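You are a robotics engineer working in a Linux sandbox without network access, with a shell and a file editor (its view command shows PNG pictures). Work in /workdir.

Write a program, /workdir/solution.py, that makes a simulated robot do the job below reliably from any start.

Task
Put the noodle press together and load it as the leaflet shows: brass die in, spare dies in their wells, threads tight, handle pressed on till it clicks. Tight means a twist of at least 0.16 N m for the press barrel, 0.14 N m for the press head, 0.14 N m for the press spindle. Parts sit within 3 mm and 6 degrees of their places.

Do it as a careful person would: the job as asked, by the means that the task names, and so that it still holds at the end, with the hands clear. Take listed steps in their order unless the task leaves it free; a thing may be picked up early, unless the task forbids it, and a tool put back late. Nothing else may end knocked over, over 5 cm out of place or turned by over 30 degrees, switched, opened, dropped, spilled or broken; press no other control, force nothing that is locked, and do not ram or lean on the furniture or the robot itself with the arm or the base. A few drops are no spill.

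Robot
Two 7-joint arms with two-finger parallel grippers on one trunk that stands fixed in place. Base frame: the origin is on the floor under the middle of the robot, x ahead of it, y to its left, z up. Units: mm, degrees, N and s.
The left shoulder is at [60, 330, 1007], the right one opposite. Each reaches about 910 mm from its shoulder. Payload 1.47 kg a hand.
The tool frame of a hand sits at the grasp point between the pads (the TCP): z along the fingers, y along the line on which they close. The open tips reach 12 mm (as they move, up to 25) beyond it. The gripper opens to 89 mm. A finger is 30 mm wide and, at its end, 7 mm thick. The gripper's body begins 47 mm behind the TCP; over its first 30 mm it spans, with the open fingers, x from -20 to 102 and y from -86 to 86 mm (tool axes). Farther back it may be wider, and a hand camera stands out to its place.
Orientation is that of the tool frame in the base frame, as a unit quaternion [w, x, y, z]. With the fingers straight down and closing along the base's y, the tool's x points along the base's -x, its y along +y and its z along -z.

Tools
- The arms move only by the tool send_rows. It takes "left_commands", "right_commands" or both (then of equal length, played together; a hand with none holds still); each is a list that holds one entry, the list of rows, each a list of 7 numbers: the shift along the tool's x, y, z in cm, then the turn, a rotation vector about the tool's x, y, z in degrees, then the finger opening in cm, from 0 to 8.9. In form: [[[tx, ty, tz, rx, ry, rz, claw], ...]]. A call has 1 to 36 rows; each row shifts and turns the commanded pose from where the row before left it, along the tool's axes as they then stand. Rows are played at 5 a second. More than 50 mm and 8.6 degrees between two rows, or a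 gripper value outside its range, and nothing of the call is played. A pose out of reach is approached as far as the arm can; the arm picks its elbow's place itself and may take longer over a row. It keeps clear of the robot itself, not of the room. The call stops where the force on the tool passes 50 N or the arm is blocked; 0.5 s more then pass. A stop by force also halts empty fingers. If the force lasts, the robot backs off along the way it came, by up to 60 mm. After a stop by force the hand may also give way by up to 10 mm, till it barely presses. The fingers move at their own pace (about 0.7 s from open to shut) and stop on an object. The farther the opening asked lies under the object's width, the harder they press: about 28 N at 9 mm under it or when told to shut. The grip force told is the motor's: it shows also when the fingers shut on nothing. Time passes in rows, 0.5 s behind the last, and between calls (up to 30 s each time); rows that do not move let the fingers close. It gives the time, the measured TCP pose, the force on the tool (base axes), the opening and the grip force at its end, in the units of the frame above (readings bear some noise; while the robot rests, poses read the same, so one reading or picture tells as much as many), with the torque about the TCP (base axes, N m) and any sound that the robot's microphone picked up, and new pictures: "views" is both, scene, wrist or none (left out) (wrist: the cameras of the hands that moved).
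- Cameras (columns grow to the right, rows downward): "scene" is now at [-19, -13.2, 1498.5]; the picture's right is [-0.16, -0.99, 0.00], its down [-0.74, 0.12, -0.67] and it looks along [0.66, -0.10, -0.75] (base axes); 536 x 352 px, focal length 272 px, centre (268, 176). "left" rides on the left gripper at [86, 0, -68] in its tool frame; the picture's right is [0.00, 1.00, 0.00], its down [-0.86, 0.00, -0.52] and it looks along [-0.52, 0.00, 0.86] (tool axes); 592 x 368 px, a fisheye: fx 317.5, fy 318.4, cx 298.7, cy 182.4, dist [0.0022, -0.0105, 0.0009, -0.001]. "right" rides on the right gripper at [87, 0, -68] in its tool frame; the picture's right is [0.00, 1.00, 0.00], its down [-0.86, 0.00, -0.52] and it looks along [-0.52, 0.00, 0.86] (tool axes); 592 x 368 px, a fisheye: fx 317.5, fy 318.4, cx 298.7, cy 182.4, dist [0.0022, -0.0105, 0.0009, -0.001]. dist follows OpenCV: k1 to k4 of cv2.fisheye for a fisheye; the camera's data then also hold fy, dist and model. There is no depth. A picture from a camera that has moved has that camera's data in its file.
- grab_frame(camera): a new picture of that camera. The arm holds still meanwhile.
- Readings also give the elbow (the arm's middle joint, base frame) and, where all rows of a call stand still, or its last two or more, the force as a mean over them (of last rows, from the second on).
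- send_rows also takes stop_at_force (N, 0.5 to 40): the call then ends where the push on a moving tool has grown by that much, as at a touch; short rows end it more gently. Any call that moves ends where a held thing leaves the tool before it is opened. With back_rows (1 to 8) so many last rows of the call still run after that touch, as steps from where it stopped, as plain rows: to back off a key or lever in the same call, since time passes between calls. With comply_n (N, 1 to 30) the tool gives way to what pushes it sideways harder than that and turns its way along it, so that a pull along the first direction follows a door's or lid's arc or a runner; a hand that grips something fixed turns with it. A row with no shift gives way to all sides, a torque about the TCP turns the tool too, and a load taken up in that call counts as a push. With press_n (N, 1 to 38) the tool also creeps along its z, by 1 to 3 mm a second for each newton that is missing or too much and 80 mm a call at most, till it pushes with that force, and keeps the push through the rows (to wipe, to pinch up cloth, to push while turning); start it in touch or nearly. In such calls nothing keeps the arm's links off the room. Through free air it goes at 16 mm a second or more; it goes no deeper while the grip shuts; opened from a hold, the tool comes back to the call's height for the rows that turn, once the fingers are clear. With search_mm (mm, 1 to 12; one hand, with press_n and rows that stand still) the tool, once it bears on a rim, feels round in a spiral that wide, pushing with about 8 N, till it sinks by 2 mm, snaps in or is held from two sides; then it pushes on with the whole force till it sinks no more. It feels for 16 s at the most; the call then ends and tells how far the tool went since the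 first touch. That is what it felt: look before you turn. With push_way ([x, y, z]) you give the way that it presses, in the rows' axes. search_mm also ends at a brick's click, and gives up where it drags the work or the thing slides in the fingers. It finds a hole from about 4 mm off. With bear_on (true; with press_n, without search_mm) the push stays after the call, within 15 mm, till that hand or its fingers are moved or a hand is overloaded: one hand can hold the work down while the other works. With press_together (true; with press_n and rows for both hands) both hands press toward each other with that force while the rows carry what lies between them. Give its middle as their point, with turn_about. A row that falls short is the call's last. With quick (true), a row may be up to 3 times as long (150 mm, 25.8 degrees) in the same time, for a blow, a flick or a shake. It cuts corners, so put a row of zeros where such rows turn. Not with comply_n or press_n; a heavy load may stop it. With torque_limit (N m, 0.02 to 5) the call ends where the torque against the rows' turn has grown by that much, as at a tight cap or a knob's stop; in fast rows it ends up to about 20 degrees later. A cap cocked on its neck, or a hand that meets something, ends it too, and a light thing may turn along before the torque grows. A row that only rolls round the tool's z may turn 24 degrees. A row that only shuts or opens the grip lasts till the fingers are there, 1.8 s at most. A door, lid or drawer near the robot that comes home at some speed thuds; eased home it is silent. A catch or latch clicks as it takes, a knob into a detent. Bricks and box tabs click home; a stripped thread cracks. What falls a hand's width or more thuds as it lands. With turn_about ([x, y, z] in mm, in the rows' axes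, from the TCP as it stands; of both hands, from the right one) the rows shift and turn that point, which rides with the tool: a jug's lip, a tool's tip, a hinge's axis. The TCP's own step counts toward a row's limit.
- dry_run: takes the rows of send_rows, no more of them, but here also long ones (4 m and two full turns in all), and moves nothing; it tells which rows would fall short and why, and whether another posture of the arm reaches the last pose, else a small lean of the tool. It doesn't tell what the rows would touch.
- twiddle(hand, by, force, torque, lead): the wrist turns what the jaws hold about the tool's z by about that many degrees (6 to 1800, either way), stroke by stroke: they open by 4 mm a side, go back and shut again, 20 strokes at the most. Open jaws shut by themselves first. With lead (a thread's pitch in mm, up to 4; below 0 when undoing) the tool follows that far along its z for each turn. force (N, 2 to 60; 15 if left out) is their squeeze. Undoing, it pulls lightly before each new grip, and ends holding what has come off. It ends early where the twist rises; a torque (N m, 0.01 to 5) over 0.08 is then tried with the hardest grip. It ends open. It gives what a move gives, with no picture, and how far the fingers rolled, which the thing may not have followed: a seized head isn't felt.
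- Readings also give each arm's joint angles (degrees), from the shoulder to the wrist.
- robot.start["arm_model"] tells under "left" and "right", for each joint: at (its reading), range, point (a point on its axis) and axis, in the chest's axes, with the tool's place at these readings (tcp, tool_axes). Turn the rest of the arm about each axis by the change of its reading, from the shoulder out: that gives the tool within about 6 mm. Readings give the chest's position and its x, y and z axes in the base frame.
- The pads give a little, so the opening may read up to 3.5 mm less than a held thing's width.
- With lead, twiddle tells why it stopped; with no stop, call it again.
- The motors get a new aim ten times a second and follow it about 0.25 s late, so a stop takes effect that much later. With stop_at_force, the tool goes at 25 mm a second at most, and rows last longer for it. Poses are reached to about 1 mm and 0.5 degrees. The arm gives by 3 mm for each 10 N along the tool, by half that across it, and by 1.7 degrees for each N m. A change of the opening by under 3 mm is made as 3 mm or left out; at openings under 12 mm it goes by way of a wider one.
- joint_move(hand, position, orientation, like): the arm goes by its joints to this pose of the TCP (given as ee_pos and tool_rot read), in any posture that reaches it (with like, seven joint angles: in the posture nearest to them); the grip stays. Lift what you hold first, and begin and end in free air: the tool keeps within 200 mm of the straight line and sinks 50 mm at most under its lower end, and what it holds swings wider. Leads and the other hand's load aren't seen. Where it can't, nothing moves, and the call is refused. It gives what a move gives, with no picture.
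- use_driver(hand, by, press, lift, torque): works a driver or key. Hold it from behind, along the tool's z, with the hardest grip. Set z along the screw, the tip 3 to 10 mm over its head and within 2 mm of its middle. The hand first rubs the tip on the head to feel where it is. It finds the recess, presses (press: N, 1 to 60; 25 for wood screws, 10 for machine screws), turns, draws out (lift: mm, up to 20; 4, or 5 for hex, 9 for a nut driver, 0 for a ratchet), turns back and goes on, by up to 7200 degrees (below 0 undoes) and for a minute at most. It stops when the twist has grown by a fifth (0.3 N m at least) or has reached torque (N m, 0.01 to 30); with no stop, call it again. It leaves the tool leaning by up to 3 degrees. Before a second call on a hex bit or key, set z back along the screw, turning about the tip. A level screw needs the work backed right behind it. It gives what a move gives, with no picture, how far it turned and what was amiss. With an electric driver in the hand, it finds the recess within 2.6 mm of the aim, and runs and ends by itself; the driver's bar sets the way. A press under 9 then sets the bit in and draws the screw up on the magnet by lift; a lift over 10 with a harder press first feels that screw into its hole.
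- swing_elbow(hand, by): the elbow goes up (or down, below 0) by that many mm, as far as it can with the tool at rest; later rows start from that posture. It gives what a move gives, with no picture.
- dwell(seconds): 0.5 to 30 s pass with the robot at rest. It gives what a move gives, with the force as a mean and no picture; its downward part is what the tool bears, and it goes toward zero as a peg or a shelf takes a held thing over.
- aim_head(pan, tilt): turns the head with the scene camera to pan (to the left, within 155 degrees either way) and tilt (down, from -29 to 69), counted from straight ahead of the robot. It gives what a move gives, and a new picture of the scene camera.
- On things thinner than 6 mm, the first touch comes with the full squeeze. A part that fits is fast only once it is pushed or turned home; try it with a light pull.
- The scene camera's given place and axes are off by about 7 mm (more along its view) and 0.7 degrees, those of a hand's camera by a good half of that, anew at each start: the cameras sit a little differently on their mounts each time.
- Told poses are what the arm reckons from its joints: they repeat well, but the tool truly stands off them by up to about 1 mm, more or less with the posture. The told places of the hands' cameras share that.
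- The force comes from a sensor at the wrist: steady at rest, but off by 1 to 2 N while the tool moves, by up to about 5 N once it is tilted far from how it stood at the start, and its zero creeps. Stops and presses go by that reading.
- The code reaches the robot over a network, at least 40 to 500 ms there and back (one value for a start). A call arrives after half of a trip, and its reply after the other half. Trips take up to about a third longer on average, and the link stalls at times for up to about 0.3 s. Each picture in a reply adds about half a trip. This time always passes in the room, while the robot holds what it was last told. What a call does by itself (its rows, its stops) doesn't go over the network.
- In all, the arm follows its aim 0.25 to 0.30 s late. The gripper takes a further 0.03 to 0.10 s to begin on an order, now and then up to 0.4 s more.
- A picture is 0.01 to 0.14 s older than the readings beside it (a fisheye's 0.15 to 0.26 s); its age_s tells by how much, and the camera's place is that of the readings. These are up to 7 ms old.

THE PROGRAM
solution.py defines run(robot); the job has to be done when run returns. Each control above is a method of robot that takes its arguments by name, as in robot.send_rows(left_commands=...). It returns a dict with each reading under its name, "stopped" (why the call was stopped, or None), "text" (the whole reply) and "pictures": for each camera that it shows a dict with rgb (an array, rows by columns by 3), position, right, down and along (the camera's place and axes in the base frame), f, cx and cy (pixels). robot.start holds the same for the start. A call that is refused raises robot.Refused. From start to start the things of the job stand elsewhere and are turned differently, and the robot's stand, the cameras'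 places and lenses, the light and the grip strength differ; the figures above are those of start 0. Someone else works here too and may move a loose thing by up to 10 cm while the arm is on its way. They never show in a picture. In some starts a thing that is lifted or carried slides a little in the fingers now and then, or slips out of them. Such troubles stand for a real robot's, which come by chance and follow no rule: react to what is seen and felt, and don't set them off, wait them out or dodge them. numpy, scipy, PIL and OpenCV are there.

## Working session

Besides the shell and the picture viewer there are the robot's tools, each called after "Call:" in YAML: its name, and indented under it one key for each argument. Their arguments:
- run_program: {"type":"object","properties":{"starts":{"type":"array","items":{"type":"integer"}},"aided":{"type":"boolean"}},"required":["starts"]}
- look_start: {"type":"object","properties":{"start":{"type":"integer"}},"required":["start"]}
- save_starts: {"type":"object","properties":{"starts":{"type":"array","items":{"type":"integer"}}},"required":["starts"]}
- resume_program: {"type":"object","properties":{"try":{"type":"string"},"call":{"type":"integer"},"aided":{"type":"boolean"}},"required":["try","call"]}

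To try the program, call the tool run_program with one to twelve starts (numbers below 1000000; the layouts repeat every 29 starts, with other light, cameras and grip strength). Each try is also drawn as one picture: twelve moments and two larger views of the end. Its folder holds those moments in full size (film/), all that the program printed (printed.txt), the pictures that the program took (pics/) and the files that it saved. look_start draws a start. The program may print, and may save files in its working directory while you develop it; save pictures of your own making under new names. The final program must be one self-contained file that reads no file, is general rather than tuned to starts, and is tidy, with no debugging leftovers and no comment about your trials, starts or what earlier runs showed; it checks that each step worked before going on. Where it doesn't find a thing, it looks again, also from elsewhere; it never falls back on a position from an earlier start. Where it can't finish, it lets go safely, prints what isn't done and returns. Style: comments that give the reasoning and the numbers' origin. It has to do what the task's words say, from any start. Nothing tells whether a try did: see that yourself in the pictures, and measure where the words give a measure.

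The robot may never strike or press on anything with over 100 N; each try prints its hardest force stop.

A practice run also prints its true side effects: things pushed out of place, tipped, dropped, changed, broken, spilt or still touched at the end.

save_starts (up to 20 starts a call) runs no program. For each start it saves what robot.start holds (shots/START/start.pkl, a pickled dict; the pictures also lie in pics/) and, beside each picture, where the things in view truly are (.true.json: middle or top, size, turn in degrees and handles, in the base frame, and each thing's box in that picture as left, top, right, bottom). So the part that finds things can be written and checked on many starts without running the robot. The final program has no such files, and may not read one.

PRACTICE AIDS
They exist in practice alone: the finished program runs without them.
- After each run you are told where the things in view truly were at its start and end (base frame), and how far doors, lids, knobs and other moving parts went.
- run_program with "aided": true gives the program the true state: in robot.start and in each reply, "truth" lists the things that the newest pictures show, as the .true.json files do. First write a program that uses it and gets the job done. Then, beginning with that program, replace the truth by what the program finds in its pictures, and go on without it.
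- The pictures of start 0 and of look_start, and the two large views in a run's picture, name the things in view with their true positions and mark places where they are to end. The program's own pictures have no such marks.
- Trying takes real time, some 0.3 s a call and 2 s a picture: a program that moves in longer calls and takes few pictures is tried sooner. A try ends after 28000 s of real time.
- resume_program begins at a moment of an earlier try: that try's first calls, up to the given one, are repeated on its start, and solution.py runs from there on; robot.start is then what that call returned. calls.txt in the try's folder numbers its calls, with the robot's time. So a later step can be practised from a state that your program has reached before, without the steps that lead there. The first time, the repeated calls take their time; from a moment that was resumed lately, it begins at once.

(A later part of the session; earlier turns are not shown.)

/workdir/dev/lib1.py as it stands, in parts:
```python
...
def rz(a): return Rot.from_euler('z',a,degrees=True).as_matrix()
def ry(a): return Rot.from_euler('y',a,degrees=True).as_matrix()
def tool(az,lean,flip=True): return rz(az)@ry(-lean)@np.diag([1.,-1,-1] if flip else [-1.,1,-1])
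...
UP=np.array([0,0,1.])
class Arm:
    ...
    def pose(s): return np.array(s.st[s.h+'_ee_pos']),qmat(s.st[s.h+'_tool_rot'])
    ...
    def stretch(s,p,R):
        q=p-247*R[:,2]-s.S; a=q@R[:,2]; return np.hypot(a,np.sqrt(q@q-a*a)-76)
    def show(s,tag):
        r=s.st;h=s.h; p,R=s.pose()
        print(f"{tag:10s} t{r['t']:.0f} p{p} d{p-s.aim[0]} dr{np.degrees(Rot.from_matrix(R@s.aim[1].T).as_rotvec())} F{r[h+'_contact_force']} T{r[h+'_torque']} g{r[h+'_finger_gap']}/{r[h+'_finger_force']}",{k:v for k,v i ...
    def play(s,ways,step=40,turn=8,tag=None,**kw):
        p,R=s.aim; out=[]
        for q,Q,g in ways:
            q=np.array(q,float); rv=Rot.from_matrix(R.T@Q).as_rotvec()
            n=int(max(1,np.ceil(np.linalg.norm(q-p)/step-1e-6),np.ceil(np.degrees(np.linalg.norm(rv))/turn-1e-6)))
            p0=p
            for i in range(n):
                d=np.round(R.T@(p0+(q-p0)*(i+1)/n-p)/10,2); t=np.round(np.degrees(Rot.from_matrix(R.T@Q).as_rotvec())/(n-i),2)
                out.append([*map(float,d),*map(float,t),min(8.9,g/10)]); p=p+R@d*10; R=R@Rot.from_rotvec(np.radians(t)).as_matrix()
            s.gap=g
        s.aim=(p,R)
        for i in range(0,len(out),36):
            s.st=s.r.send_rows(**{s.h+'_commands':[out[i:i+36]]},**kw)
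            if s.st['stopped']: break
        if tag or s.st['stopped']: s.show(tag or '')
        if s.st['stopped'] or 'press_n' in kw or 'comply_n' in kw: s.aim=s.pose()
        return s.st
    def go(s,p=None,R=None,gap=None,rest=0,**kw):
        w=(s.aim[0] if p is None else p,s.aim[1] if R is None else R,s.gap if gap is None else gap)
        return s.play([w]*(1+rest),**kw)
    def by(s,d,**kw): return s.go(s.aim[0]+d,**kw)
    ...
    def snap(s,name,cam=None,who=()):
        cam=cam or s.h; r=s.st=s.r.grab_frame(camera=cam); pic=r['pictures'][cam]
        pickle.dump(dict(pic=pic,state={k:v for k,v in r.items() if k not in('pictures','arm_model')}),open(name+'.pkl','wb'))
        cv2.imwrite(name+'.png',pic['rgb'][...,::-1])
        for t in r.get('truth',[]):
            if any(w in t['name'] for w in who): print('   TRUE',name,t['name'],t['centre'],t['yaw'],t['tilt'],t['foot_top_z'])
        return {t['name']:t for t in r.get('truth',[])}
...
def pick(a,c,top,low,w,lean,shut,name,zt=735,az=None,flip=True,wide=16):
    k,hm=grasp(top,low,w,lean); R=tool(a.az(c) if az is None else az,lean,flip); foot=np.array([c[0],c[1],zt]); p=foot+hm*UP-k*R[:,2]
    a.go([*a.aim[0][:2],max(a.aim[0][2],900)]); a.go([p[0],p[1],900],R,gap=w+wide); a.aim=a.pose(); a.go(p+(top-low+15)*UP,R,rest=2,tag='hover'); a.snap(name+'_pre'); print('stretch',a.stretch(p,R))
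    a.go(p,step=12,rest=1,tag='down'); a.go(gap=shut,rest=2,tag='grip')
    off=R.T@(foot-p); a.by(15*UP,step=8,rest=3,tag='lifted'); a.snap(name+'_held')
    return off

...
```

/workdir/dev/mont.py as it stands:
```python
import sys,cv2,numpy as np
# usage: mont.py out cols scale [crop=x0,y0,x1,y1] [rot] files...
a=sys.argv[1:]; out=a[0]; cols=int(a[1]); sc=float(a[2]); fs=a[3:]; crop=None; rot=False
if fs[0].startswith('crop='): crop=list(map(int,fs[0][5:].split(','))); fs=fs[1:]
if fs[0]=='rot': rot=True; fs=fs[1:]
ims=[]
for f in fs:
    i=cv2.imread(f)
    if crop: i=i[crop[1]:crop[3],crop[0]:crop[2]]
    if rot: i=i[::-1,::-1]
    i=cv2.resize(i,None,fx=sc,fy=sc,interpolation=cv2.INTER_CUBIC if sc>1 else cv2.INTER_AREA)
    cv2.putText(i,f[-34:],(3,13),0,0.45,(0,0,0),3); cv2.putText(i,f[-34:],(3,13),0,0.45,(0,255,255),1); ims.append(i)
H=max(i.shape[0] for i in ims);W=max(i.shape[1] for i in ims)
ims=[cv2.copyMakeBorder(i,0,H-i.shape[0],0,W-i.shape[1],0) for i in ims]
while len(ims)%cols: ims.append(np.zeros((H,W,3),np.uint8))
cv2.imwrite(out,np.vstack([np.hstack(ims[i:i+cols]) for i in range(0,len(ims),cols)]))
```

View /tmp/m.png

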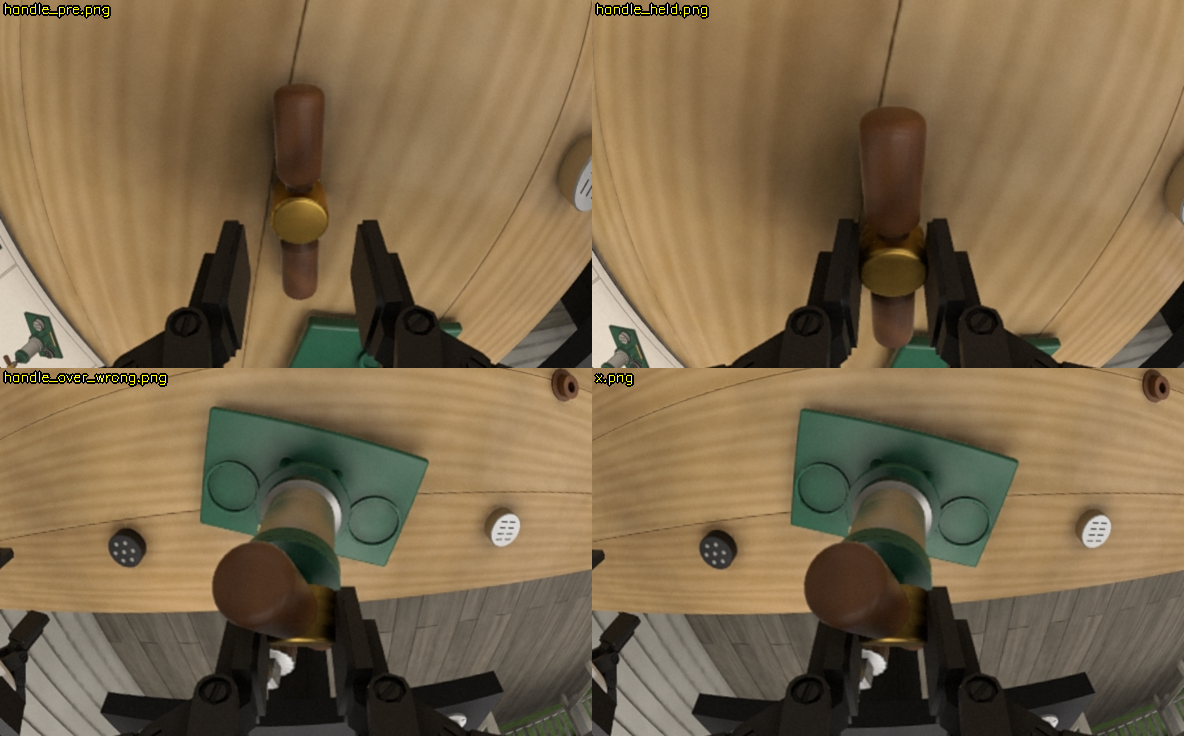

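View /workdir/runs/011_start24/film.png

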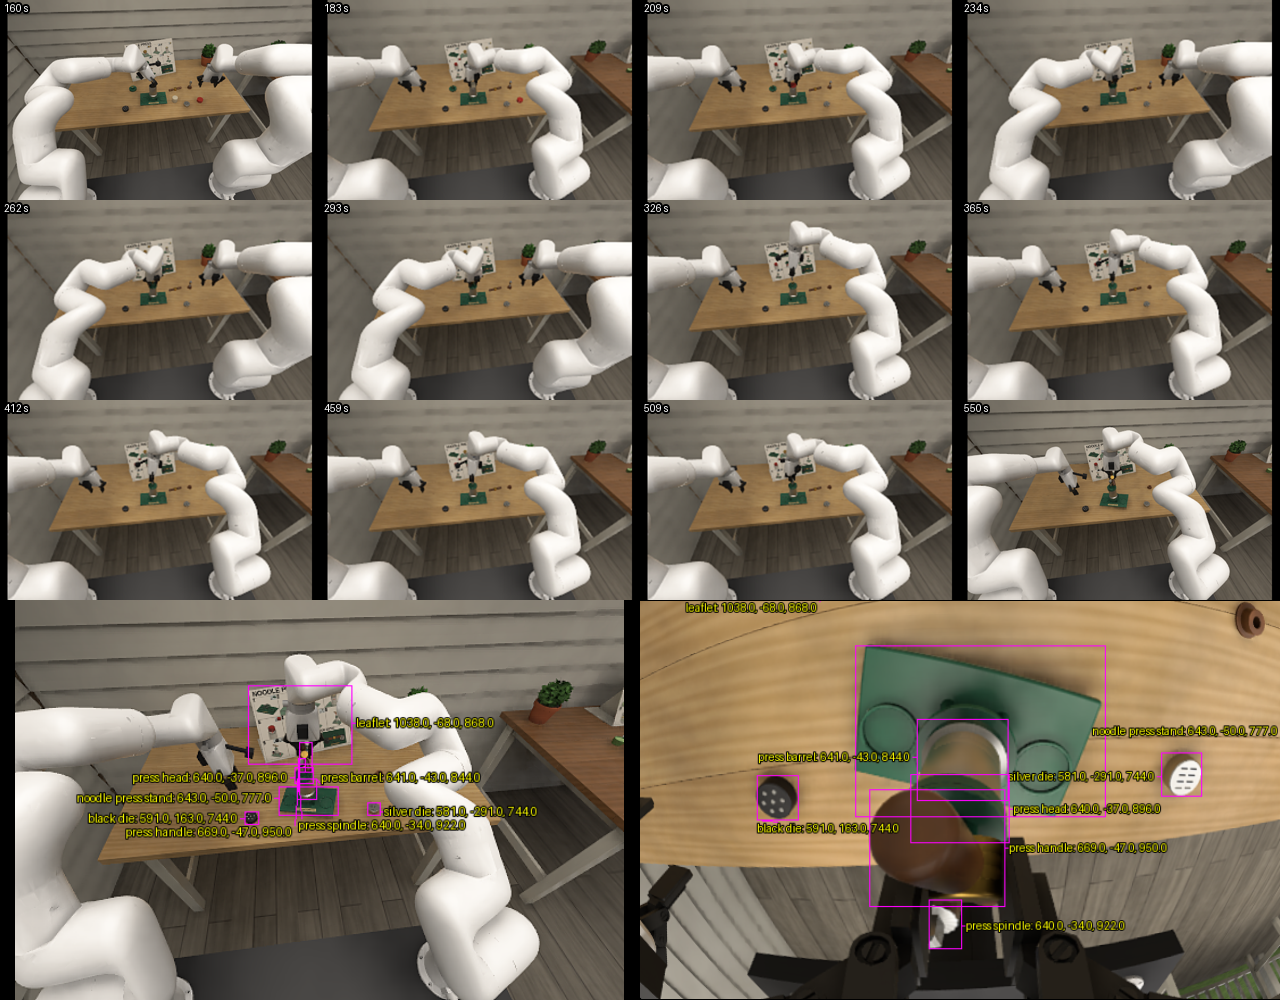

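```bash
cd /workdir; python3 - <<'E'
s=open('dev/lib1.py').read()
s=s.replace("cam=cam or s.h; r=s.st=s.r.grab_frame(camera=cam)","cam=cam or s.h; r=s.r.grab_frame(camera=cam)")
s=s.replace("state={k:v for k,v in r.items() if k not in('pictures','arm_model')}","state={k:v for k,v in {**s.st,**r}.items() if k not in('pictures','arm_model')}")
s=s.replace("""        if tag or s.st['stopped']: s.show(tag or '')
""","""        far=np.linalg.norm(s.pose()[0]-s.aim[0])>4
        if tag or s.st['stopped'] or far: s.show((tag or '')+('FAR' if far else ''))
        if far: print(s.st['text'][:600])
""")
open('dev/lib1.py','w').write(s)
E
cat > dev/ex8.py <<'E'
def run(robot):
    L=Arm(robot,'left'); a=Rr=Arm(robot,'right')
    st=np.array([670.3,-46.6,735])
    a.go([*a.aim[0][:2],1000],tag='up'); a.go([640,-200,1000],tool(-40,0),tag='away')
    off=pick(a,(753,-237),20,4,26,0,0,'handle',az=-79)
    a.go([753,-237,820],tag='lift'); a.go([640,-237,900],tag='in'); a.go([640,-200,1010],tool(-5,0),tag='up',rest=1); a.aim=a.pose()
    # the underside, seen by the other hand
    Rl=rz(-90)@ry(-100)@np.diag([1.,-1,-1])
    for az,name in ((-50+45,'wrong'),(-50,'right')):
        R=tool(az,0); p=st+214*UP-R@off; print(p,a.stretch(p+25*UP,R))
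        a.go(p+25*UP,R,rest=1,tag='above'); a.aim=a.pose(); a.go(p+4*UP,R,rest=2,tag='over'); a.snap('handle_over_'+name,who=['handle','spindle'])
        for k in range(22):
            a.by(-1.5*UP,rest=2,tag=f'{name}{k}')
            if k%2: a.snap('x',who=['handle'])
            if a.st['right_contact_force'][2]>(8 if name=='wrong' else 36): break
        print(a.st['text'])
        a.snap('handle_in_'+name,who=['handle','spindle'])
        if name=='wrong': a.go(p+15*UP,rest=1,tag='back')
    a.go(gap=40,rest=2,tag='open'); a.by(30*UP,rest=2); a.snap('handle_done',who=['handle','spindle'])
    a.go(gap=0,rest=1); a.by(-25*UP,step=1,stop_at_force=3,tag='touch')
    for k in range(10):
        a.by(-1.5*UP,rest=2,tag=f'push{k}')
        if a.st['right_contact_force'][2]>38: break
    a.by(30*UP,rest=1); a.go(gap=60,rest=2); a.snap('handle_pushed',who=['handle','spindle'])
E
cat dev/lib1.py dev/ex8.py > solution.py
```

```text
(no output)
```

Call:
resume_program:
  try: "010_start24"
  call: 302
  aided: true

```text
start 24: the program ran to its end; ended at 612 s after 86 calls; force stops 0; side effects: none; picture: runs/012_start24/film.png
truly, at the start (base frame, mm): noodle press stand middle [670.0, -47.0, 765.0], turned -91.0 degrees; brass die middle [552.0, 72.0, 744.0], turned -122.0 degrees; dough roll middle [630.0, -209.0, 757.0], turned -82.0 degrees; press piston middle [608.0, -402.0, 747.0], turned -64.0 degrees; silver die middle [581.0, -291.0, 744.0], turned -94.0 degrees; black die middle [591.0, 163.0, 744.0], turned -88.0 degrees; press barrel middle [863.0, 252.0, 780.0], turned -111.0 degrees; press head middle [800.0, 113.0, 751.0], turned -85.0 degrees; press spindle middle [765.0, -365.0, 773.0], turned -90.0 degrees;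 press handle middle [753.0, -237.0, 745.0], turned -79.0 degrees
truly, at the end (base frame, mm): noodle press stand middle [670.0, -47.0, 765.0], turned -91.0 degrees; silver die middle [581.0, -291.0, 744.0], turned -94.0 degrees; black die middle [591.0, 163.0, 744.0], turned -88.0 degrees; press barrel middle [670.0, -47.0, 833.0], turned -93.0 degrees; press head middle [670.0, -47.0, 885.0], turned -72.0 degrees; press handle middle [670.0, -47.0, 948.0], turned -48.0 degrees; leaflet middle [1038.0, -68.0, 868.0], turned -77.0 degrees
ght_mean force: [-1.5, -0.97, 11.0]
right_torque: [-0.08, 0.11, 0.01]
right_finger_gap: 26.0
right_finger_force: 28.0
right_joint angles: 
push7FAR   t606 p[670.6 -46.4 977.4] d[ 0.37  0.04 11.3 ] dr[ 0.21 -0.35  0.  ] F[-2.1, -1.1, 13.3] T[-0.12, 0.13, 0.01] g26.0/27.9 
t: 606.4
left_ee_pos: [597.0, 299.5, 949.8]
left_tool_rot: [0.004, 0.995, -0.04, 0.089]
left_contact_force: [0.6, -0.5, -0.2]
left_mean force: [0.65, -0.35, -0.41]
left_torque: [0.05, 0.07, 0.01]
left_finger_gap: 60.4
left_finger_force: 0.0
left_joint angles: [-2.3, 6.9, 5.6, 114.5, -0.7, 48.4, -0.9]
left_elbow: [147.1, 327.8, 1291.9]
right_ee_pos: [670.6, -46.4, 977.4]
right_tool_rot: [-0.002, 0.906, -0.423, 0.004]
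right_contact_force: [-2.1, -1.1, 13.3]
right_mean force: [-2.27, -1.34, 13.23]
right_torque: [-0.12, 0.13, 0.01]
right_finger_gap: 26.0
right_finger_force: 27.9
right_joint angles
push8FAR   t608 p[670.6 -46.4 977.4] d[ 0.36  0.05 12.8 ] dr[ 0.32 -0.4   0.  ] F[-2.8, -1.4, 14.1] T[-0.11, 0.09, 0.0] g26.0/27.5 
t: 607.6
left_ee_pos: [597.0, 299.5, 949.8]
left_tool_rot: [0.004, 0.995, -0.04, 0.089]
left_contact_force: [1.0, -0.5, -0.7]
left_mean force: [0.62, -0.38, -0.41]
left_torque: [0.05, 0.12, 0.02]
left_finger_gap: 60.4
left_finger_force: 0.1
left_joint angles: [-2.3, 6.9, 5.6, 114.5, -0.7, 48.4, -0.9]
left_elbow: [147.1, 327.8, 1291.9]
right_ee_pos: [670.6, -46.4, 977.4]
right_tool_rot: [-0.003, 0.906, -0.423, 0.004]
right_contact_force: [-2.8, -1.4, 14.1]
right_mean force: [-2.75, -1.64, 14.37]
right_torque: [-0.11, 0.09, 0.0]
right_finger_gap: 26.0
right_finger_force: 27.5
right_joint angles:
push9FAR   t609 p[670.7 -46.4 977.3] d[ 0.46  0.05 14.2 ] dr[ 0.37 -0.55  0.  ] F[-3.9, -2.2, 16.1] T[-0.08, 0.13, 0.0] g26.0/28.0 
t: 608.8
left_ee_pos: [596.9, 299.5, 949.9]
left_tool_rot: [0.004, 0.995, -0.04, 0.089]
left_contact_force: [0.6, -0.5, -0.3]
left_mean force: [0.64, -0.38, -0.39]
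left_torque: [0.05, 0.08, 0.02]
left_finger_gap: 60.4
left_finger_force: 0.0
left_joint angles: [-2.3, 6.9, 5.6, 114.5, -0.7, 48.4, -0.9]
left_elbow: [147.1, 327.8, 1291.9]
right_ee_pos: [670.7, -46.4, 977.3]
right_tool_rot: [-0.004, 0.906, -0.423, 0.005]
right_contact_force: [-3.9, -2.2, 16.1]
right_mean force: [-3.83, -2.2, 16.25]
right_torque: [-0.08, 0.13, 0.0]
right_finger_gap: 26.0
right_finger_force: 28.0
right_joint angles: 
   TRUE handle_pushed press spindle [670.0, -47.0, 911.0] -49.0 0 [873.0, 949.0]
   TRUE handle_pushed press handle [670.0, -47.0, 948.0] -48.0 0 [938.0, 958.0]
```

```bash
cd /workdir/runs/012_start24; grep -v '^left_\|^right_\|^t: ' printed.txt | cut -c1-220; python3 ../../dev/mont.py /tmp/m.png 2 1 handle_over_wrong.png handle_in_wrong.png handle_over_right.png handle_in_right.png handle_done.png handle_pushed.png
```

```text
up         t527 p[ 675.2  -46.3 1000.3] d[0.23 0.31 0.26] dr[ 0.12 -0.11  0.01] F[-0.2, -0.6, -0.7] T[0.08, -0.06, 0.02] g49.6/0.1 
away       t529 p[ 639.4 -199.9  999.2] d[-0.65  0.08 -0.78] dr[ 0.07 -0.15 -0.13] F[0.0, -0.3, -1.1] T[0.04, 0.0, 0.02] g49.6/0.0 
hover      t534 p[ 753.4 -236.6  795.7] d[0.4  0.42 0.8 ] dr[ 0.02 -0.16  0.12] F[-0.1, -0.1, -1.1] T[0.01, -0.02, 0.02] g41.6/0.1 
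stretch 623.2243501430682
down       t535 p[ 753.9 -236.7  764.1] d[0.9  0.32 0.2 ] dr[ 0.02 -0.16  0.12] F[-0.3, -0.4, -1.1] T[0.05, -0.05, 0.02] g41.6/0.0 
grip       t536 p[ 753.9 -236.7  764.1] d[0.9  0.32 0.2 ] dr[ 0.03 -0.32  0.12] F[-0.2, -0.3, -1.3] T[0.03, -0.04, 0.02] g26.0/27.8 
lifted     t538 p[ 753.7 -236.7  779.3] d[0.7  0.32 0.4 ] dr[ 0.02 -0.16  0.12] F[-0.1, -0.4, -1.9] T[0.04, -0.01, 0.02] g26.0/27.5 
lift       t539 p[ 754.1 -236.4  821.5] d[1.1  0.62 1.5 ] dr[ 0.03 -0.32  0.12] F[-0.1, -0.1, -1.7] T[0.0, -0.03, 0.02] g26.0/27.6 
in         t541 p[ 640.1 -236.6  900.2] d[0.08 0.38 0.2 ] dr[ 0.03 -0.32  0.12] F[0.0, -0.5, -1.5] T[0.06, 0.0, 0.02] g26.0/27.6 
up         t544 p[ 638.9 -200.  1009.9] d[-1.1  -0.03 -0.1 ] dr[ 0.33 -0.47 -0.04] F[-0.3, -0.2, -1.9] T[0.01, -0.06, 0.02] g26.0/28.6 
[670.3  -46.6  977.86] 644.4050612867611
above      t545 p[ 669.9  -46.6 1001. ] d[-0.4   0.03 -1.91] dr[-0.23  0.13  0.3 ] F[0.1, -0.3, -1.8] T[0.04, 0.01, 0.02] g26.0/27.8 
over       t546 p[670.7 -46.4 982.9] d[0.43 0.21 1.  ] dr[-0.11  0.   -0.16] F[0.0, -0.4, -2.0] T[0.05, 0.0, 0.02] g26.0/27.5 
   TRUE handle_over_wrong press spindle [670.0, -47.0, 911.0] -50.0 0 [873.0, 949.0]
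   TRUE handle_over_wrong press handle [671.0, -47.0, 964.0] -5.0 0 [953.0, 974.0]
wrong0     t548 p[671.  -46.6 981.8] d[0.73 0.01 1.4 ] dr[-0.11  0.   -0.16] F[0.0, 0.0, -1.7] T[-0.01, 0.0, 0.02] g26.0/27.7 
wrong1     t549 p[671.  -46.5 980.4] d[0.73 0.11 1.5 ] dr[-0.11  0.   -0.16] F[-0.2, -0.4, -1.9] T[0.05, -0.02, 0.02] g26.0/27.8 
   TRUE x press handle [671.0, -47.0, 961.0] -5.0 0 [951.0, 971.0]
wrong2     t550 p[671.  -46.6 978.8] d[0.73 0.01 1.4 ] dr[-0.11  0.   -0.16] F[0.2, -0.4, -2.0] T[0.05, 0.02, 0.02] g26.0/27.5 
wrong3     t552 p[670.9 -46.5 977.5] d[0.63 0.11 1.6 ] dr[-0.11  0.   -0.16] F[-0.3, -0.5, -1.3] T[0.06, -0.02, 0.01] g26.0/27.4 
   TRUE x press handle [672.0, -47.0, 958.0] -5.0 1 [948.0, 969.0]
wrong4     t553 p[670.7 -46.6 976.7] d[0.44 0.01 2.3 ] dr[-0.11  0.   -0.16] F[-0.5, -0.6, 1.4] T[0.08, 0.01, 0.02] g26.0/28.1 
wrong5     t554 p[670.5 -46.6 976.5] d[0.24 0.01 3.6 ] dr[-0.11  0.   -0.16] F[-0.9, -0.8, 2.3] T[0.09, 0.0, 0.02] g26.0/28.3 
   TRUE x press handle [671.0, -46.0, 957.0] -5.0 1 [947.0, 968.0]
wrong6FAR  t555 p[670.4 -46.6 976.5] d[0.14 0.01 5.1 ] dr[-0.   -0.12 -0.16] F[-1.4, -0.9, 4.9] T[0.03, 0.05, 0.02] g26.0/27.7 
wrong7FAR  t556 p[670.4 -46.5 976.5] d[0.14 0.11 6.6 ] dr[-0.   -0.12 -0.16] F[-1.8, -1.4, 6.0] T[0.07, 0.06, 0.03] g26.0/28.3 
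   TRUE x press handle [671.0, -46.0, 957.0] -5.0 1 [947.0, 968.0]
wrong8FAR  t558 p[670.4 -46.5 976.5] d[0.14 0.11 8.1 ] dr[-0.01 -0.23 -0.16] F[-2.2, -1.5, 8.2] T[0.04, 0.11, 0.02] g26.0/27.6 
right joints allow a turn about the tool's z of: [150.0, -220.0]
chest position: [-0.3, -0.3, 1007.0]
chest axes: [[1.0, 0.0, 0.0003], [0.0, 1.0, 0.0], [-0.0003, 0.0, 1.0]]
head pan, tilt: [-7.1, 48.4]
   TRUE handle_in_wrong press spindle [670.0, -47.0, 910.0] -50.0 0 [872.0, 948.0]
   TRUE handle_in_wrong press handle [671.0, -46.0, 957.0] -5.0 1 [947.0, 968.0]
back       t559 p[670.4 -46.8 994.3] d[ 0.13 -0.19  1.4 ] dr[-0.11  0.   -0.16] F[0.2, -0.5, -1.7] T[0.06, 0.03, 0.02] g26.0/28.2 
[670.3  -46.6  977.86] 644.4050612867611
above      t561 p[ 670.7  -46.7 1004.1] d[ 0.43 -0.09  1.2 ] dr[-0.    0.   -0.05] F[0.0, -0.3, -1.8] T[0.04, 0.0, 0.01] g26.0/27.4 
over       t562 p[670.1 -46.3 982.1] d[-0.25  0.3   0.2 ] dr[ 0.    0.   -0.05] F[-0.1, -0.4, -2.2] T[0.05, -0.02, 0.02] g26.0/27.9 
   TRUE handle_over_right press spindle [670.0, -47.0, 911.0] -50.0 0 [873.0, 949.0]
   TRUE handle_over_right press handle [670.0, -47.0, 963.0] -50.0 1 [952.0, 974.0]
right0     t563 p[670.2 -46.4 980.3] d[-0.15  0.2  -0.1 ] dr[ 0.    0.   -0.05] F[0.0, -0.2, -2.1] T[0.03, 0.01, 0.02] g26.0/27.4 
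right1     t565 p[670.4 -46.4 978.7] d[ 0.05  0.2  -0.2 ] dr[ 0.    0.   -0.05] F[-0.2, -0.4, -2.2] T[0.06, -0.03, 0.01] g26.0/27.7 
   TRUE x press handle [671.0, -47.0, 959.0] -50.0 1 [949.0, 970.0]
right2     t566 p[670.3 -46.4 977.4] d[-0.05  0.2   0.  ] dr[ 0.    0.   -0.05] F[-0.2, -0.5, -2.1] T[0.07, -0.04, 0.02] g26.0/27.6 
right3     t567 p[670.6 -46.3 975.6] d[ 0.25  0.3  -0.3 ] dr[ 0.    0.   -0.05] F[0.0, -0.3, -1.7] T[0.03, 0.01, 0.02] g26.0/28.3 
   TRUE x press handle [671.0, -47.0, 957.0] -50.0 1 [946.0, 968.0]
right4     t568 p[670.5 -46.3 974.3] d[ 0.15  0.3  -0.1 ] dr[ 0.    0.   -0.05] F[-0.1, -0.6, -2.0] T[0.06, 0.01, 0.02] g26.0/27.6 
right5     t570 p[670.5 -46.3 972.7] d[ 0.15  0.3  -0.2 ] dr[ 0.    0.   -0.05] F[0.0, -0.4, -2.0] T[0.05, 0.01, 0.01] g26.0/28.1 
   TRUE x press handle [671.0, -47.0, 954.0] -50.0 1 [943.0, 964.0]
right6     t571 p[670.4 -46.3 971.4] d[0.05 0.3  0.  ] dr[ 0.    0.   -0.05] F[0.0, -0.5, -1.8] T[0.06, 0.01, 0.02] g26.0/28.0 
right7     t572 p[670.6 -46.4 969.7] d[ 0.25  0.2  -0.2 ] dr[ 0.    0.   -0.05] F[0.0, -0.5, -1.7] T[0.05, 0.02, 0.02] g26.0/28.0 
   TRUE x press handle [671.0, -47.0, 951.0] -50.0 1 [940.0, 961.0]
right8     t574 p[670.5 -46.3 968.5] d[0.15 0.3  0.1 ] dr[ 0.    0.   -0.05] F[-0.5, -0.9, -1.9] T[0.12, -0.03, 0.02] g26.0/28.0 
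right9     t575 p[670.5 -46.3 967.3] d[0.15 0.3  0.4 ] dr[-0.05 -0.1  -0.05] F[-0.7, -0.6, -0.8] T[0.02, -0.1, 0.02] g26.0/27.3 
   TRUE x press handle [671.0, -47.0, 948.0] -50.0 1 [937.0, 959.0]
right10    t576 p[670.5 -46.3 966.8] d[0.15 0.3  1.4 ] dr[-0.1  -0.21 -0.05] F[-0.8, -1.2, 1.6] T[0.09, -0.11, 0.02] g26.0/28.0 
right11    t577 p[670.5 -46.2 966.7] d[0.15 0.4  2.8 ] dr[ 0.01 -0.26 -0.05] F[-1.5, -1.1, 3.0] T[0.05, -0.13, 0.02] g26.0/27.7 
   TRUE x press handle [671.0, -47.0, 948.0] -50.0 0 [937.0, 958.0]
right12FAR t578 p[670.5 -46.2 966.7] d[0.15 0.4  4.3 ] dr[ 0.01 -0.26 -0.05] F[-1.8, -1.3, 4.4] T[0.04, -0.11, 0.02] g26.0/27.9 
right13FAR t580 p[670.5 -46.2 966.6] d[0.15 0.4  5.7 ] dr[ 0.01 -0.26 -0.05] F[-1.6, -1.3, 6.5] T[0.01, 0.01, 0.02] g26.0/28.0 
   TRUE x press handle [671.0, -47.0, 948.0] -50.0 0 [937.0, 958.0]
right14FAR t581 p[670.5 -46.2 966.6] d[0.15 0.4  7.2 ] dr[ 0.06 -0.41 -0.05] F[-2.0, -1.3, 7.7] T[-0.01, 0.0, 0.02] g26.0/27.3 
right15FAR t582 p[670.4 -46.2 966.6] d[0.05 0.4  8.7 ] dr[ 0.06 -0.41 -0.05] F[-2.5, -1.6, 9.9] T[-0.02, 0.03, 0.01] g26.0/28.3 
   TRUE x press handle [671.0, -47.0, 947.0] -50.0 0 [937.0, 958.0]
right16FAR t584 p[670.4 -46.2 966.5] d[ 0.05  0.4  10.1 ] dr[ 0.06 -0.41 -0.05] F[-2.8, -1.7, 11.3] T[-0.05, 0.07, 0.01] g26.0/28.1 
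right17FAR t585 p[670.5 -46.2 966.5] d[ 0.15  0.4  11.6 ] dr[ 0.17 -0.46 -0.05] F[-3.1, -2.1, 12.3] T[-0.02, 0.09, 0.01] g26.0/28.0 
   TRUE x press handle [671.0, -47.0, 947.0] -50.0 0 [937.0, 957.0]
right18FAR t586 p[670.5 -46.2 966.4] d[ 0.15  0.4  13.  ] dr[ 0.12 -0.56 -0.05] F[-4.1, -2.5, 14.5] T[-0.03, 0.12, 0.01] g26.0/27.7 
right19FAR t587 p[670.5 -46.2 966.4] d[ 0.15  0.4  14.5 ] dr[ 0.22 -0.61 -0.05] F[-4.8, -2.8, 15.8] T[-0.04, 0.12, 0.0] g26.0/28.3 
   TRUE x press handle [671.0, -47.0, 947.0] -50.0 0 [937.0, 957.0]
right20FAR t588 p[670.5 -46.2 966.3] d[ 0.15  0.4  15.9 ] dr[ 0.33 -0.66 -0.05] F[-6.1, -3.2, 18.2] T[-0.05, 0.13, 0.0] g26.0/28.1 
right21FAR t590 p[670.7 -46.2 966.1] d[ 0.35  0.4  17.2 ] dr[ 0.33 -0.66 -0.05] F[-6.7, -3.6, 19.2] T[-0.04, 0.12, 0.0] g26.0/27.8 
   TRUE x press handle [671.0, -47.0, 947.0] -50.0 0 [937.0, 957.0]
right joints allow a turn about the tool's z of: [110.0, -260.0]
chest position: [-0.6, 0.2, 1007.0]
chest axes: [[1.0, 0.0, 0.0006], [0.0, 1.0, 0.0], [-0.0006, 0.0, 1.0]]
head pan, tilt: [-7.1, 48.4]
   TRUE handle_in_right press spindle [670.0, -47.0, 910.0] -50.0 0 [872.0, 948.0]
   TRUE handle_in_right press handle [671.0, -47.0, 947.0] -50.0 0 [937.0, 957.0]
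openFAR    t592 p[670.3 -46.4 967. ] d[-0.05  0.2  18.1 ] dr[ 0.28 -0.76 -0.05] F[0.1, -0.1, -1.1] T[0.01, 0.0, 0.01] g40.0/0.1 
   TRUE handle_done press spindle [670.0, -47.0, 911.0] -50.0 0 [873.0, 949.0]
   TRUE handle_done press handle [671.0, -47.0, 948.0] -50.0 0 [938.0, 958.0]
touchFAR   t597 p[670.2 -46.4 978.1] d[-0.15  0.2  24.2 ] dr[-0.2  -0.16 -0.05] F[-0.2, -0.4, 0.0] T[0.06, -0.05, 0.02] g26.0/28.1 {'stopped': "stopped in row 5 (right hand): the force on the tool changed by as much as w
push0      t598 p[670.4 -46.4 977.7] d[0.2  0.01 1.1 ] dr[0. 0. 0.] F[-0.1, -0.6, 1.0] T[0.07, -0.01, 0.02] g26.0/28.2 
push1      t599 p[670.4 -46.4 977.7] d[0.19 0.01 2.6 ] dr[ 0.06 -0.15  0.  ] F[-0.3, -0.8, 2.6] T[0.06, 0.03, 0.02] g26.0/27.4 
push2FAR   t600 p[670.5 -46.4 977.7] d[0.29 0.02 4.1 ] dr[ 0.06 -0.15  0.  ] F[-0.3, -0.5, 4.0] T[0.01, 0.03, 0.01] g26.0/28.1 
push3FAR   t602 p[670.5 -46.3 977.6] d[0.28 0.12 5.5 ] dr[ 0.06 -0.15  0.  ] F[-0.9, -0.6, 6.6] T[-0.05, 0.06, 0.01] g26.0/27.8 
push4FAR   t603 p[670.5 -46.3 977.6] d[0.28 0.13 7.  ] dr[ 0.01 -0.26  0.  ] F[-0.9, -0.8, 7.5] T[-0.04, 0.11, 0.02] g26.0/27.9 
push5FAR   t604 p[670.5 -46.4 977.6] d[0.27 0.03 8.5 ] dr[ 0.11 -0.3   0.  ] F[-1.2, -0.7, 10.1] T[-0.09, 0.13, 0.01] g26.0/28.5 
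push6FAR   t605 p[670.6 -46.4 977.5] d[0.37 0.04 9.9 ] dr[ 0.16 -0.2   0.  ] F[-1.5, -1.3, 10.9] T[-0.08, 0.11, 0.01] g26.0/28.0 
push7FAR   t606 p[670.6 -46.4 977.4] d[ 0.37  0.04 11.3 ] dr[ 0.21 -0.35  0.  ] F[-2.1, -1.1, 13.3] T[-0.12, 0.13, 0.01] g26.0/27.9 
push8FAR   t608 p[670.6 -46.4 977.4] d[ 0.36  0.05 12.8 ] dr[ 0.32 -0.4   0.  ] F[-2.8, -1.4, 14.1] T[-0.11, 0.09, 0.0] g26.0/27.5 
push9FAR   t609 p[670.7 -46.4 977.3] d[ 0.46  0.05 14.2 ] dr[ 0.37 -0.55  0.  ] F[-3.9, -2.2, 16.1] T[-0.08, 0.13, 0.0] g26.0/28.0 
   TRUE handle_pushed press spindle [670.0, -47.0, 911.0] -49.0 0 [873.0, 949.0]
   TRUE handle_pushed press handle [670.0, -47.0, 948.0] -48.0 0 [938.0, 958.0]
```

View /tmp/m.png

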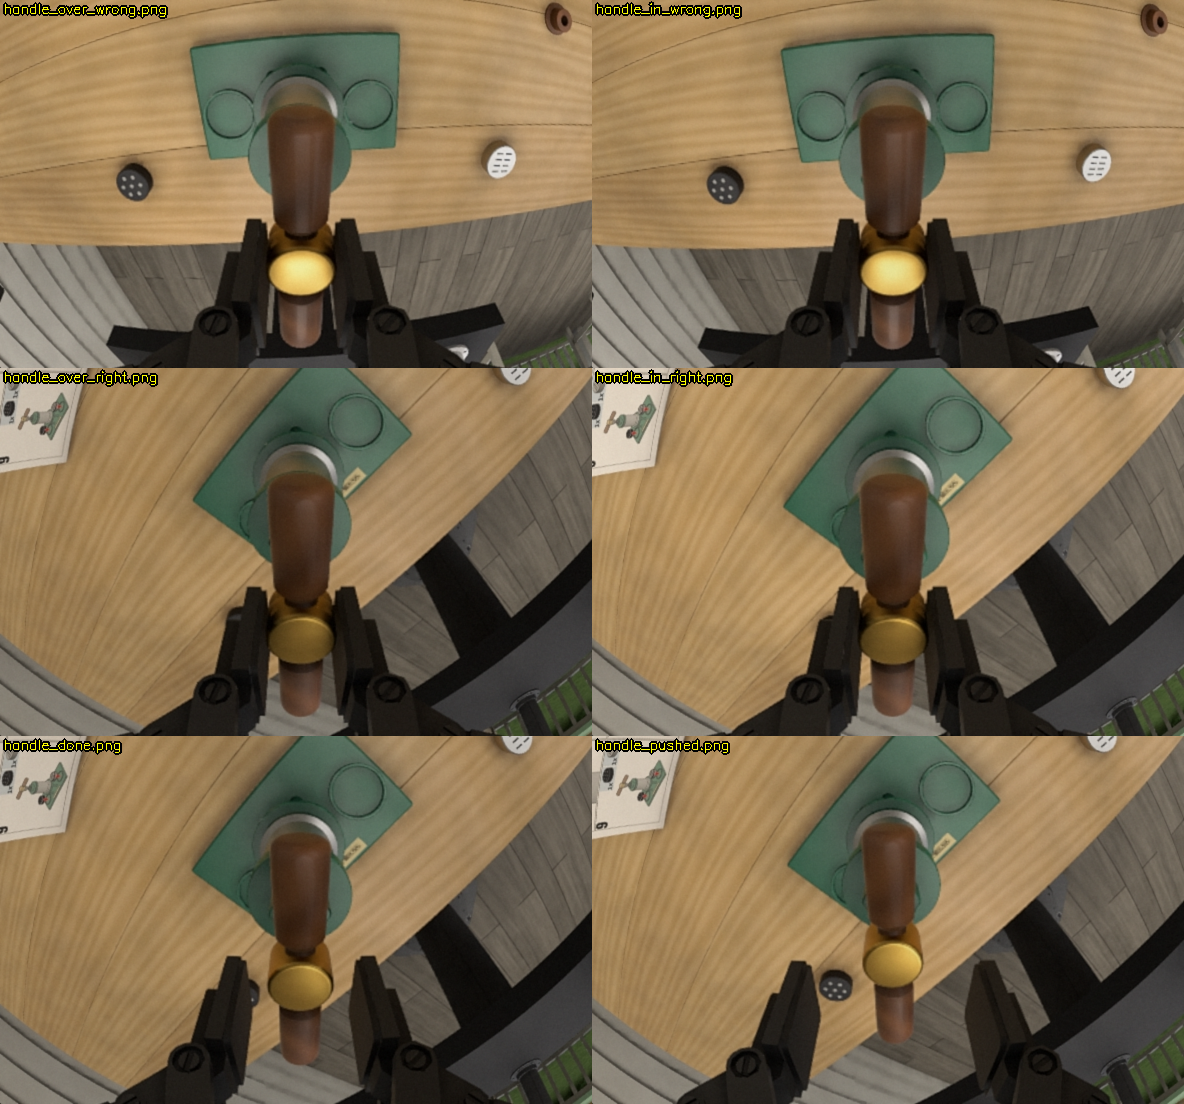

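```bash
cd /workdir; sed -n '345,392p' runs/012_start24/calls.txt | tr '\n' ';'; grep -i -c 'click' runs/012_start24/printed.txt
cat > dev/ex9.py <<'E'
def run(robot):
    L=Arm(robot,'left'); a=Rr=Arm(robot,'right')
    st=np.array([670.3,-46.6,735])
    print(robot.start.keys())
    for n in (10,18,24,30,34,38):
        r=a.go(rest=9,press_n=n,tag=f'press{n}'); print([l for l in r['text'].split('\n') if not l.startswith(('left','right_j','right_e','chest','head'))])
        a.snap('x',who=['handle','spindle'])
    a.go(gap=40,rest=2,tag='open'); a.snap('x',who=['handle','spindle']); a.go(gap=0,rest=2,tag='shut')
    for k in range(5):
        a.by(1.5*UP,rest=2,tag=f'pull{k}'); a.snap('x',who=['handle'])
E
cat dev/lib1.py dev/ex9.py > solution.py
```

```text
345 569.8 s grab_frame;346 571.0 s send_rows;347 572.2 s send_rows;348 572.2 s grab_frame;349 573.5 s send_rows;350 574.7 s send_rows;351 574.7 s grab_frame;352 576.0 s send_rows;353 577.2 s send_rows;354 577.2 s grab_frame;355 578.5 s send_rows;356 579.7 s send_rows;357 579.7 s grab_frame;358 581.0 s send_rows;359 582.2 s send_rows;360 582.2 s grab_frame;361 583.5 s send_rows;362 584.7 s send_rows;363 584.7 s grab_frame;364 586.0 s send_rows;365 587.2 s send_rows;366 587.2 s grab_frame;367 588.5 s send_rows;368 589.7 s send_rows;369 589.7 s grab_frame;370 589.8 s grab_frame;371 592.5 s send_rows;372 593.7 s send_rows;373 593.8 s grab_frame;374 595.2 s send_rows;375 596.8 s send_rows;376 598.0 s send_rows;377 599.2 s send_rows;378 600.4 s send_rows;379 601.6 s send_rows;380 602.8 s send_rows;381 604.0 s send_rows;382 605.2 s send_rows;383 606.4 s send_rows;384 607.6 s send_rows;385 608.8 s send_rows;386 609.8 s send_rows;387 611.4 s send_rows;388 611.5 s grab_frame;0
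```

Call:
resume_program:
  try: "012_start24"
  call: 353
  aided: true

```text
start 24: the program ran to its end; ended at 604 s after 25 calls; force stops 0; side effects: noodle head is still touched; noodle spindle is still touched; noodle handle is still touched; picture: runs/013_start24/film.png
truly, at the start (base frame, mm): noodle press stand middle [670.0, -47.0, 765.0], turned -91.0 degrees; brass die middle [552.0, 72.0, 744.0], turned -122.0 degrees; dough roll middle [630.0, -209.0, 757.0], turned -82.0 degrees; press piston middle [608.0, -402.0, 747.0], turned -64.0 degrees; silver die middle [581.0, -291.0, 744.0], turned -94.0 degrees; black die middle [591.0, 163.0, 744.0], turned -88.0 degrees; press barrel middle [863.0, 252.0, 780.0], turned -111.0 degrees; press head middle [800.0, 113.0, 751.0], turned -85.0 degrees; press spindle middle [765.0, -365.0, 773.0], turned -90.0 degrees; press handle middle [753.0, -237.0, 745.0], turned -79.0 degrees
truly, at the end (base frame, mm): noodle press stand middle [670.0, -47.0, 765.0], turned -91.0 degrees; silver die middle [581.0, -291.0, 744.0], turned -94.0 degrees; black die middle [591.0, 163.0, 744.0], turned -88.0 degrees; press barrel middle [670.0, -47.0, 832.0], turned -93.0 degrees; press head middle [670.0, -47.0, 884.0], turned -72.0 degrees; press handle middle [671.0, -47.0, 948.0], turned -50.0 degrees; leaflet middle [1038.0, -68.0, 868.0], turned -77.0 degrees
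 26.9
right_joint angl
   TRUE x press handle [671.0, -47.0, 948.0] -50.0 0 [937.0, 958.0]
pull2FAR   t601 p[670.7 -46.6 924.8] d[-0.74 -1.11 -5.7 ] dr[ 0.04  0.36 -0.1 ] F[-13.4, -6.9, 32.5] T[-0.32, 0.65, 0.01] g26.4/26.6 
t: 601.3
left_ee_pos: [596.6, 299.5, 950.1]
left_tool_rot: [0.003, 0.995, -0.04, 0.089]
left_contact_force: [0.3, -0.2, -0.2]
left_mean force: [0.45, -0.25, -0.32]
left_torque: [0.02, 0.04, 0.01]
left_finger_gap: 60.4
left_finger_force: 0.1
left_joint angles: [-2.3, 6.9, 5.6, 114.5, -0.7, 48.4, -0.9]
left_elbow: [147.1, 327.9, 1292.0]
right_ee_pos: [670.7, -46.6, 924.8]
right_tool_rot: [-0.001, 0.906, -0.424, 0.003]
right_contact_force: [-13.4, -6.9, 32.5]
right_mean force: [-13.8, -6.82, 32.7]
right_torque: [-0.32, 0.65, 0.01]
right_finger_gap: 26.4
right_finger_force: 26.6
right_joint angles
   TRUE x press handle [671.0, -47.0, 948.0] -50.0 0 [937.0, 958.0]
pull3FAR   t603 p[670.7 -46.6 924.8] d[-0.72 -1.11 -7.2 ] dr[ 0.04  0.36 -0.1 ] F[-13.2, -6.5, 31.5] T[-0.33, 0.59, 0.01] g26.4/26.8 
t: 602.6
left_ee_pos: [596.6, 299.5, 950.0]
left_tool_rot: [0.003, 0.995, -0.04, 0.089]
left_contact_force: [0.6, -0.2, -0.4]
left_mean force: [0.47, -0.26, -0.32]
left_torque: [0.01, 0.06, 0.01]
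left_finger_gap: 60.4
left_finger_force: 0.0
left_joint angles: [-2.3, 6.9, 5.6, 114.5, -0.7, 48.4, -0.9]
left_elbow: [147.1, 327.9, 1292.0]
right_ee_pos: [670.7, -46.6, 924.8]
right_tool_rot: [-0.001, 0.906, -0.424, 0.003]
right_contact_force: [-13.2, -6.5, 31.5]
right_mean force: [-13.22, -6.61, 31.38]
right_torque: [-0.33, 0.59, 0.01]
right_finger_gap: 26.4
right_finger_force: 26.8
right_joint angl
   TRUE x press handle [671.0, -47.0, 948.0] -50.0 0 [938.0, 958.0]
pull4FAR   t604 p[670.6 -46.7 924.8] d[-0.81 -1.21 -8.7 ] dr[ 0.04  0.36 -0.1 ] F[-12.2, -6.0, 29.1] T[-0.32, 0.55, 0.01] g26.4/27.2 
t: 603.9
left_ee_pos: [596.7, 299.5, 950.0]
left_tool_rot: [0.003, 0.995, -0.04, 0.089]
left_contact_force: [0.5, -0.2, -0.3]
left_mean force: [0.51, -0.26, -0.33]
left_torque: [0.01, 0.06, 0.0]
left_finger_gap: 60.4
left_finger_force: 0.0
left_joint angles: [-2.3, 6.9, 5.6, 114.5, -0.7, 48.4, -0.9]
left_elbow: [147.1, 327.9, 1292.0]
right_ee_pos: [670.6, -46.7, 924.8]
right_tool_rot: [-0.001, 0.906, -0.424, 0.003]
right_contact_force: [-12.2, -6.0, 29.1]
right_mean force: [-12.33, -6.17, 29.08]
right_torque: [-0.32, 0.55, 0.01]
right_finger_gap: 26.4
right_finger_force: 27.2
right_joint angle
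   TRUE x press handle [671.0, -47.0, 948.0] -50.0 0 [938.0, 958.0]
```

```bash
cd /workdir; cut -c1-700 runs/013_start24/printed.txt | grep -v '^left_\|^right_\|^t: '
```

```text
dict_keys(['stopped', 'text', 't', 'left_ee_pos', 'left_tool_rot', 'left_contact_force', 'left_mean force', 'left_torque', 'left_finger_gap', 'left_finger_force', 'left_joint angles', 'left_elbow', 'right_ee_pos', 'right_tool_rot', 'right_contact_force', 'right_mean force', 'right_torque', 'right_finger_gap', 'right_finger_force', 'right_joint angles', 'right_elbow', "right joints allow a turn about the tool's z of", 'chest position', 'chest axes', 'head pan, tilt', 'truth', 'pictures', 'arm_model'])
press10FAR t580 p[670.8 -46.1 926. ] d[  0.3   0.2 -41. ] dr[0.1  0.21 0.  ] F[-0.5, -0.8, 2.0] T[0.04, 0.0, 0.02] g26.0/0.4 
['t: 579.8', 'right_tool_rot: [-0.001, 0.906, -0.423, 0.0]', 'right_contact_force: [-0.5, -0.8, 2.0]', 'right_mean force: [-0.06, -0.51, -0.75]', 'right_torque: [0.04, 0.0, 0.02]', 'right_finger_gap: 26.0', 'right_finger_force: 0.4', "right joints allow a turn about the tool's z of: [110.0, -260.0]"]
   TRUE x press spindle [670.0, -47.0, 911.0] -50.0 0 [873.0, 949.0]
   TRUE x press handle [670.0, -47.0, 948.0] -50.0 0 [938.0, 958.0]
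press18    t582 p[671.1 -45.7 925.9] d[ 0.3  0.4 -0.1] dr[-0.1  -0.21 -0.  ] F[-4.5, -3.1, 17.8] T[-0.21, 0.32, 0.01] g27.2/2.9 
['t: 582.5', 'right_tool_rot: [-0.001, 0.906, -0.423, 0.002]', 'right_contact_force: [-4.5, -3.1, 17.8]', 'right_mean force: [-4.33, -2.84, 15.5]', 'right_torque: [-0.21, 0.32, 0.01]', 'right_finger_gap: 27.2', 'right_finger_force: 2.9', "right joints allow a turn about the tool's z of: [110.0, -260.0]"]
   TRUE x press spindle [670.0, -47.0, 911.0] -50.0 0 [873.0, 949.0]
   TRUE x press handle [670.0, -47.0, 948.0] -50.0 0 [938.0, 958.0]
press24    t585 p[671.2 -45.6 925.9] d[0.1 0.1 0. ] dr[ 0.06 -0.15  0.  ] F[-6.2, -2.8, 23.7] T[-0.31, 0.43, -0.01] g27.6/4.2 
['t: 585.2', 'right_tool_rot: [-0.002, 0.906, -0.423, 0.003]', 'right_contact_force: [-6.2, -2.8, 23.7]', 'right_mean force: [-6.24, -3.4, 23.11]', 'right_torque: [-0.31, 0.43, -0.01]', 'right_finger_gap: 27.6', 'right_finger_force: 4.2', "right joints allow a turn about the tool's z of: [110.0, -260.0]"]
   TRUE x press spindle [670.0, -47.0, 911.0] -50.0 0 [873.0, 949.0]
   TRUE x press handle [670.0, -47.0, 948.0] -50.0 0 [938.0, 958.0]
press30    t588 p[671.3 -45.7 926. ] d[ 0.1 -0.1  0.1] dr[-0.1   0.05 -0.  ] F[-8.2, -3.8, 29.7] T[-0.39, 0.55, -0.01] g28.0/5.3 
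['t: 587.9', 'right_tool_rot: [-0.001, 0.906, -0.423, 0.003]', 'right_contact_force: [-8.2, -3.8, 29.7]', 'right_mean force: [-7.98, -3.66, 29.02]', 'right_torque: [-0.39, 0.55, -0.01]', 'right_finger_gap: 28.0', 'right_finger_force: 5.3', "right joints allow a turn about the tool's z of: [110.0, -270.0]"]
   TRUE x press spindle [670.0, -47.0, 911.0] -50.0 0 [873.0, 949.0]
   TRUE x press handle [671.0, -47.0, 948.0] -50.0 0 [938.0, 958.0]
press34    t591 p[671.4 -45.6 926. ] d[0.1 0.1 0. ] dr[-0.04 -0.36  0.  ] F[-9.7, -4.6, 34.2] T[-0.42, 0.68, -0.01] g28.4/6.1 
['t: 590.6', 'right_tool_rot: [-0.002, 0.906, -0.423, 0.006]', 'right_contact_force: [-9.7, -4.6, 34.2]', 'right_mean force: [-9.6, -4.34, 33.57]', 'right_torque: [-0.42, 0.68, -0.01]', 'right_finger_gap: 28.4', 'right_finger_force: 6.1', "right joints allow a turn about the tool's z of: [110.0, -270.0]"]
   TRUE x press spindle [670.0, -47.0, 911.0] -50.0 0 [873.0, 949.0]
   TRUE x press handle [671.0, -47.0, 948.0] -50.0 0 [938.0, 958.0]
press38    t593 p[671.5 -45.5 926. ] d[0.1 0.1 0. ] dr[0. 0. 0.] F[-11.0, -4.9, 37.9] T[-0.52, 0.75, -0.02] g28.8/6.9 
['t: 593.2', 'right_tool_rot: [-0.002, 0.906, -0.423, 0.006]', 'right_contact_force: [-11.0, -4.9, 37.9]', 'right_mean force: [-10.93, -4.91, 37.3]', 'right_torque: [-0.52, 0.75, -0.02]', 'right_finger_gap: 28.8', 'right_finger_force: 6.9', "right joints allow a turn about the tool's z of: [110.0, -270.0]"]
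   TRUE x press spindle [670.0, -47.0, 911.0] -50.0 0 [873.0, 949.0]
   TRUE x press handle [671.0, -47.0, 948.0] -50.0 0 [938.0, 958.0]
open       t596 p[671.2 -45.9 926. ] d[-0.3 -0.4  0. ] dr[-0.16  0.2  -0.  ] F[-0.1, 0.0, -1.3] T[0.0, -0.02, 0.02] g39.2/0.0 
   TRUE x press spindle [670.0, -47.0, 911.0] -50.0 0 [873.0, 949.0]
   TRUE x press handle [671.0, -47.0, 948.0] -50.0 0 [938.0, 958.0]
shut       t598 p[670.6 -46.6 925. ] d[-0.9 -1.1 -1. ] dr[-0.42  0.45 -0.  ] F[-3.6, -2.5, -1.2] T[0.04, 0.01, 0.01] g26.4/26.2 
pull0      t599 p[670.7 -46.6 924.8] d[-0.78 -1.1  -2.7 ] dr[ 0.05  0.1  -0.1 ] F[-12.9, -7.4, 36.1] T[-0.32, 0.67, 0.03] g26.4/26.2 
   TRUE x press handle [671.0, -47.0, 948.0] -50.0 0 [937.0, 958.0]
pull1FAR   t600 p[670.7 -46.6 924.8] d[-0.76 -1.1  -4.2 ] dr[0.1  0.21 0.  ] F[-14.4, -7.3, 35.1] T[-0.36, 0.69, 0.02] g26.4/26.9 
   TRUE x press handle [671.0, -47.0, 948.0] -50.0 0 [937.0, 958.0]
pull2FAR   t601 p[670.7 -46.6 924.8] d[-0.74 -1.11 -5.7 ] dr[ 0.04  0.36 -0.1 ] F[-13.4, -6.9, 32.5] T[-0.32, 0.65, 0.01] g26.4/26.6 
   TRUE x press handle [671.0, -47.0, 948.0] -50.0 0 [937.0, 958.0]
pull3FAR   t603 p[670.7 -46.6 924.8] d[-0.72 -1.11 -7.2 ] dr[ 0.04  0.36 -0.1 ] F[-13.2, -6.5, 31.5] T[-0.33, 0.59, 0.01] g26.4/26.8 
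   TRUE x press handle [671.0, -47.0, 948.0] -50.0 0 [938.0, 958.0]
pull4FAR   t604 p[670.6 -46.7 924.8] d[-0.81 -1.21 -8.7 ] dr[ 0.04  0.36 -0.1 ] F[-12.2, -6.0, 29.1] T[-0.32, 0.55, 0.01] g26.4/27.2 
   TRUE x press handle [671.0, -47.0, 948.0] -50.0 0 [938.0, 958.0]
```

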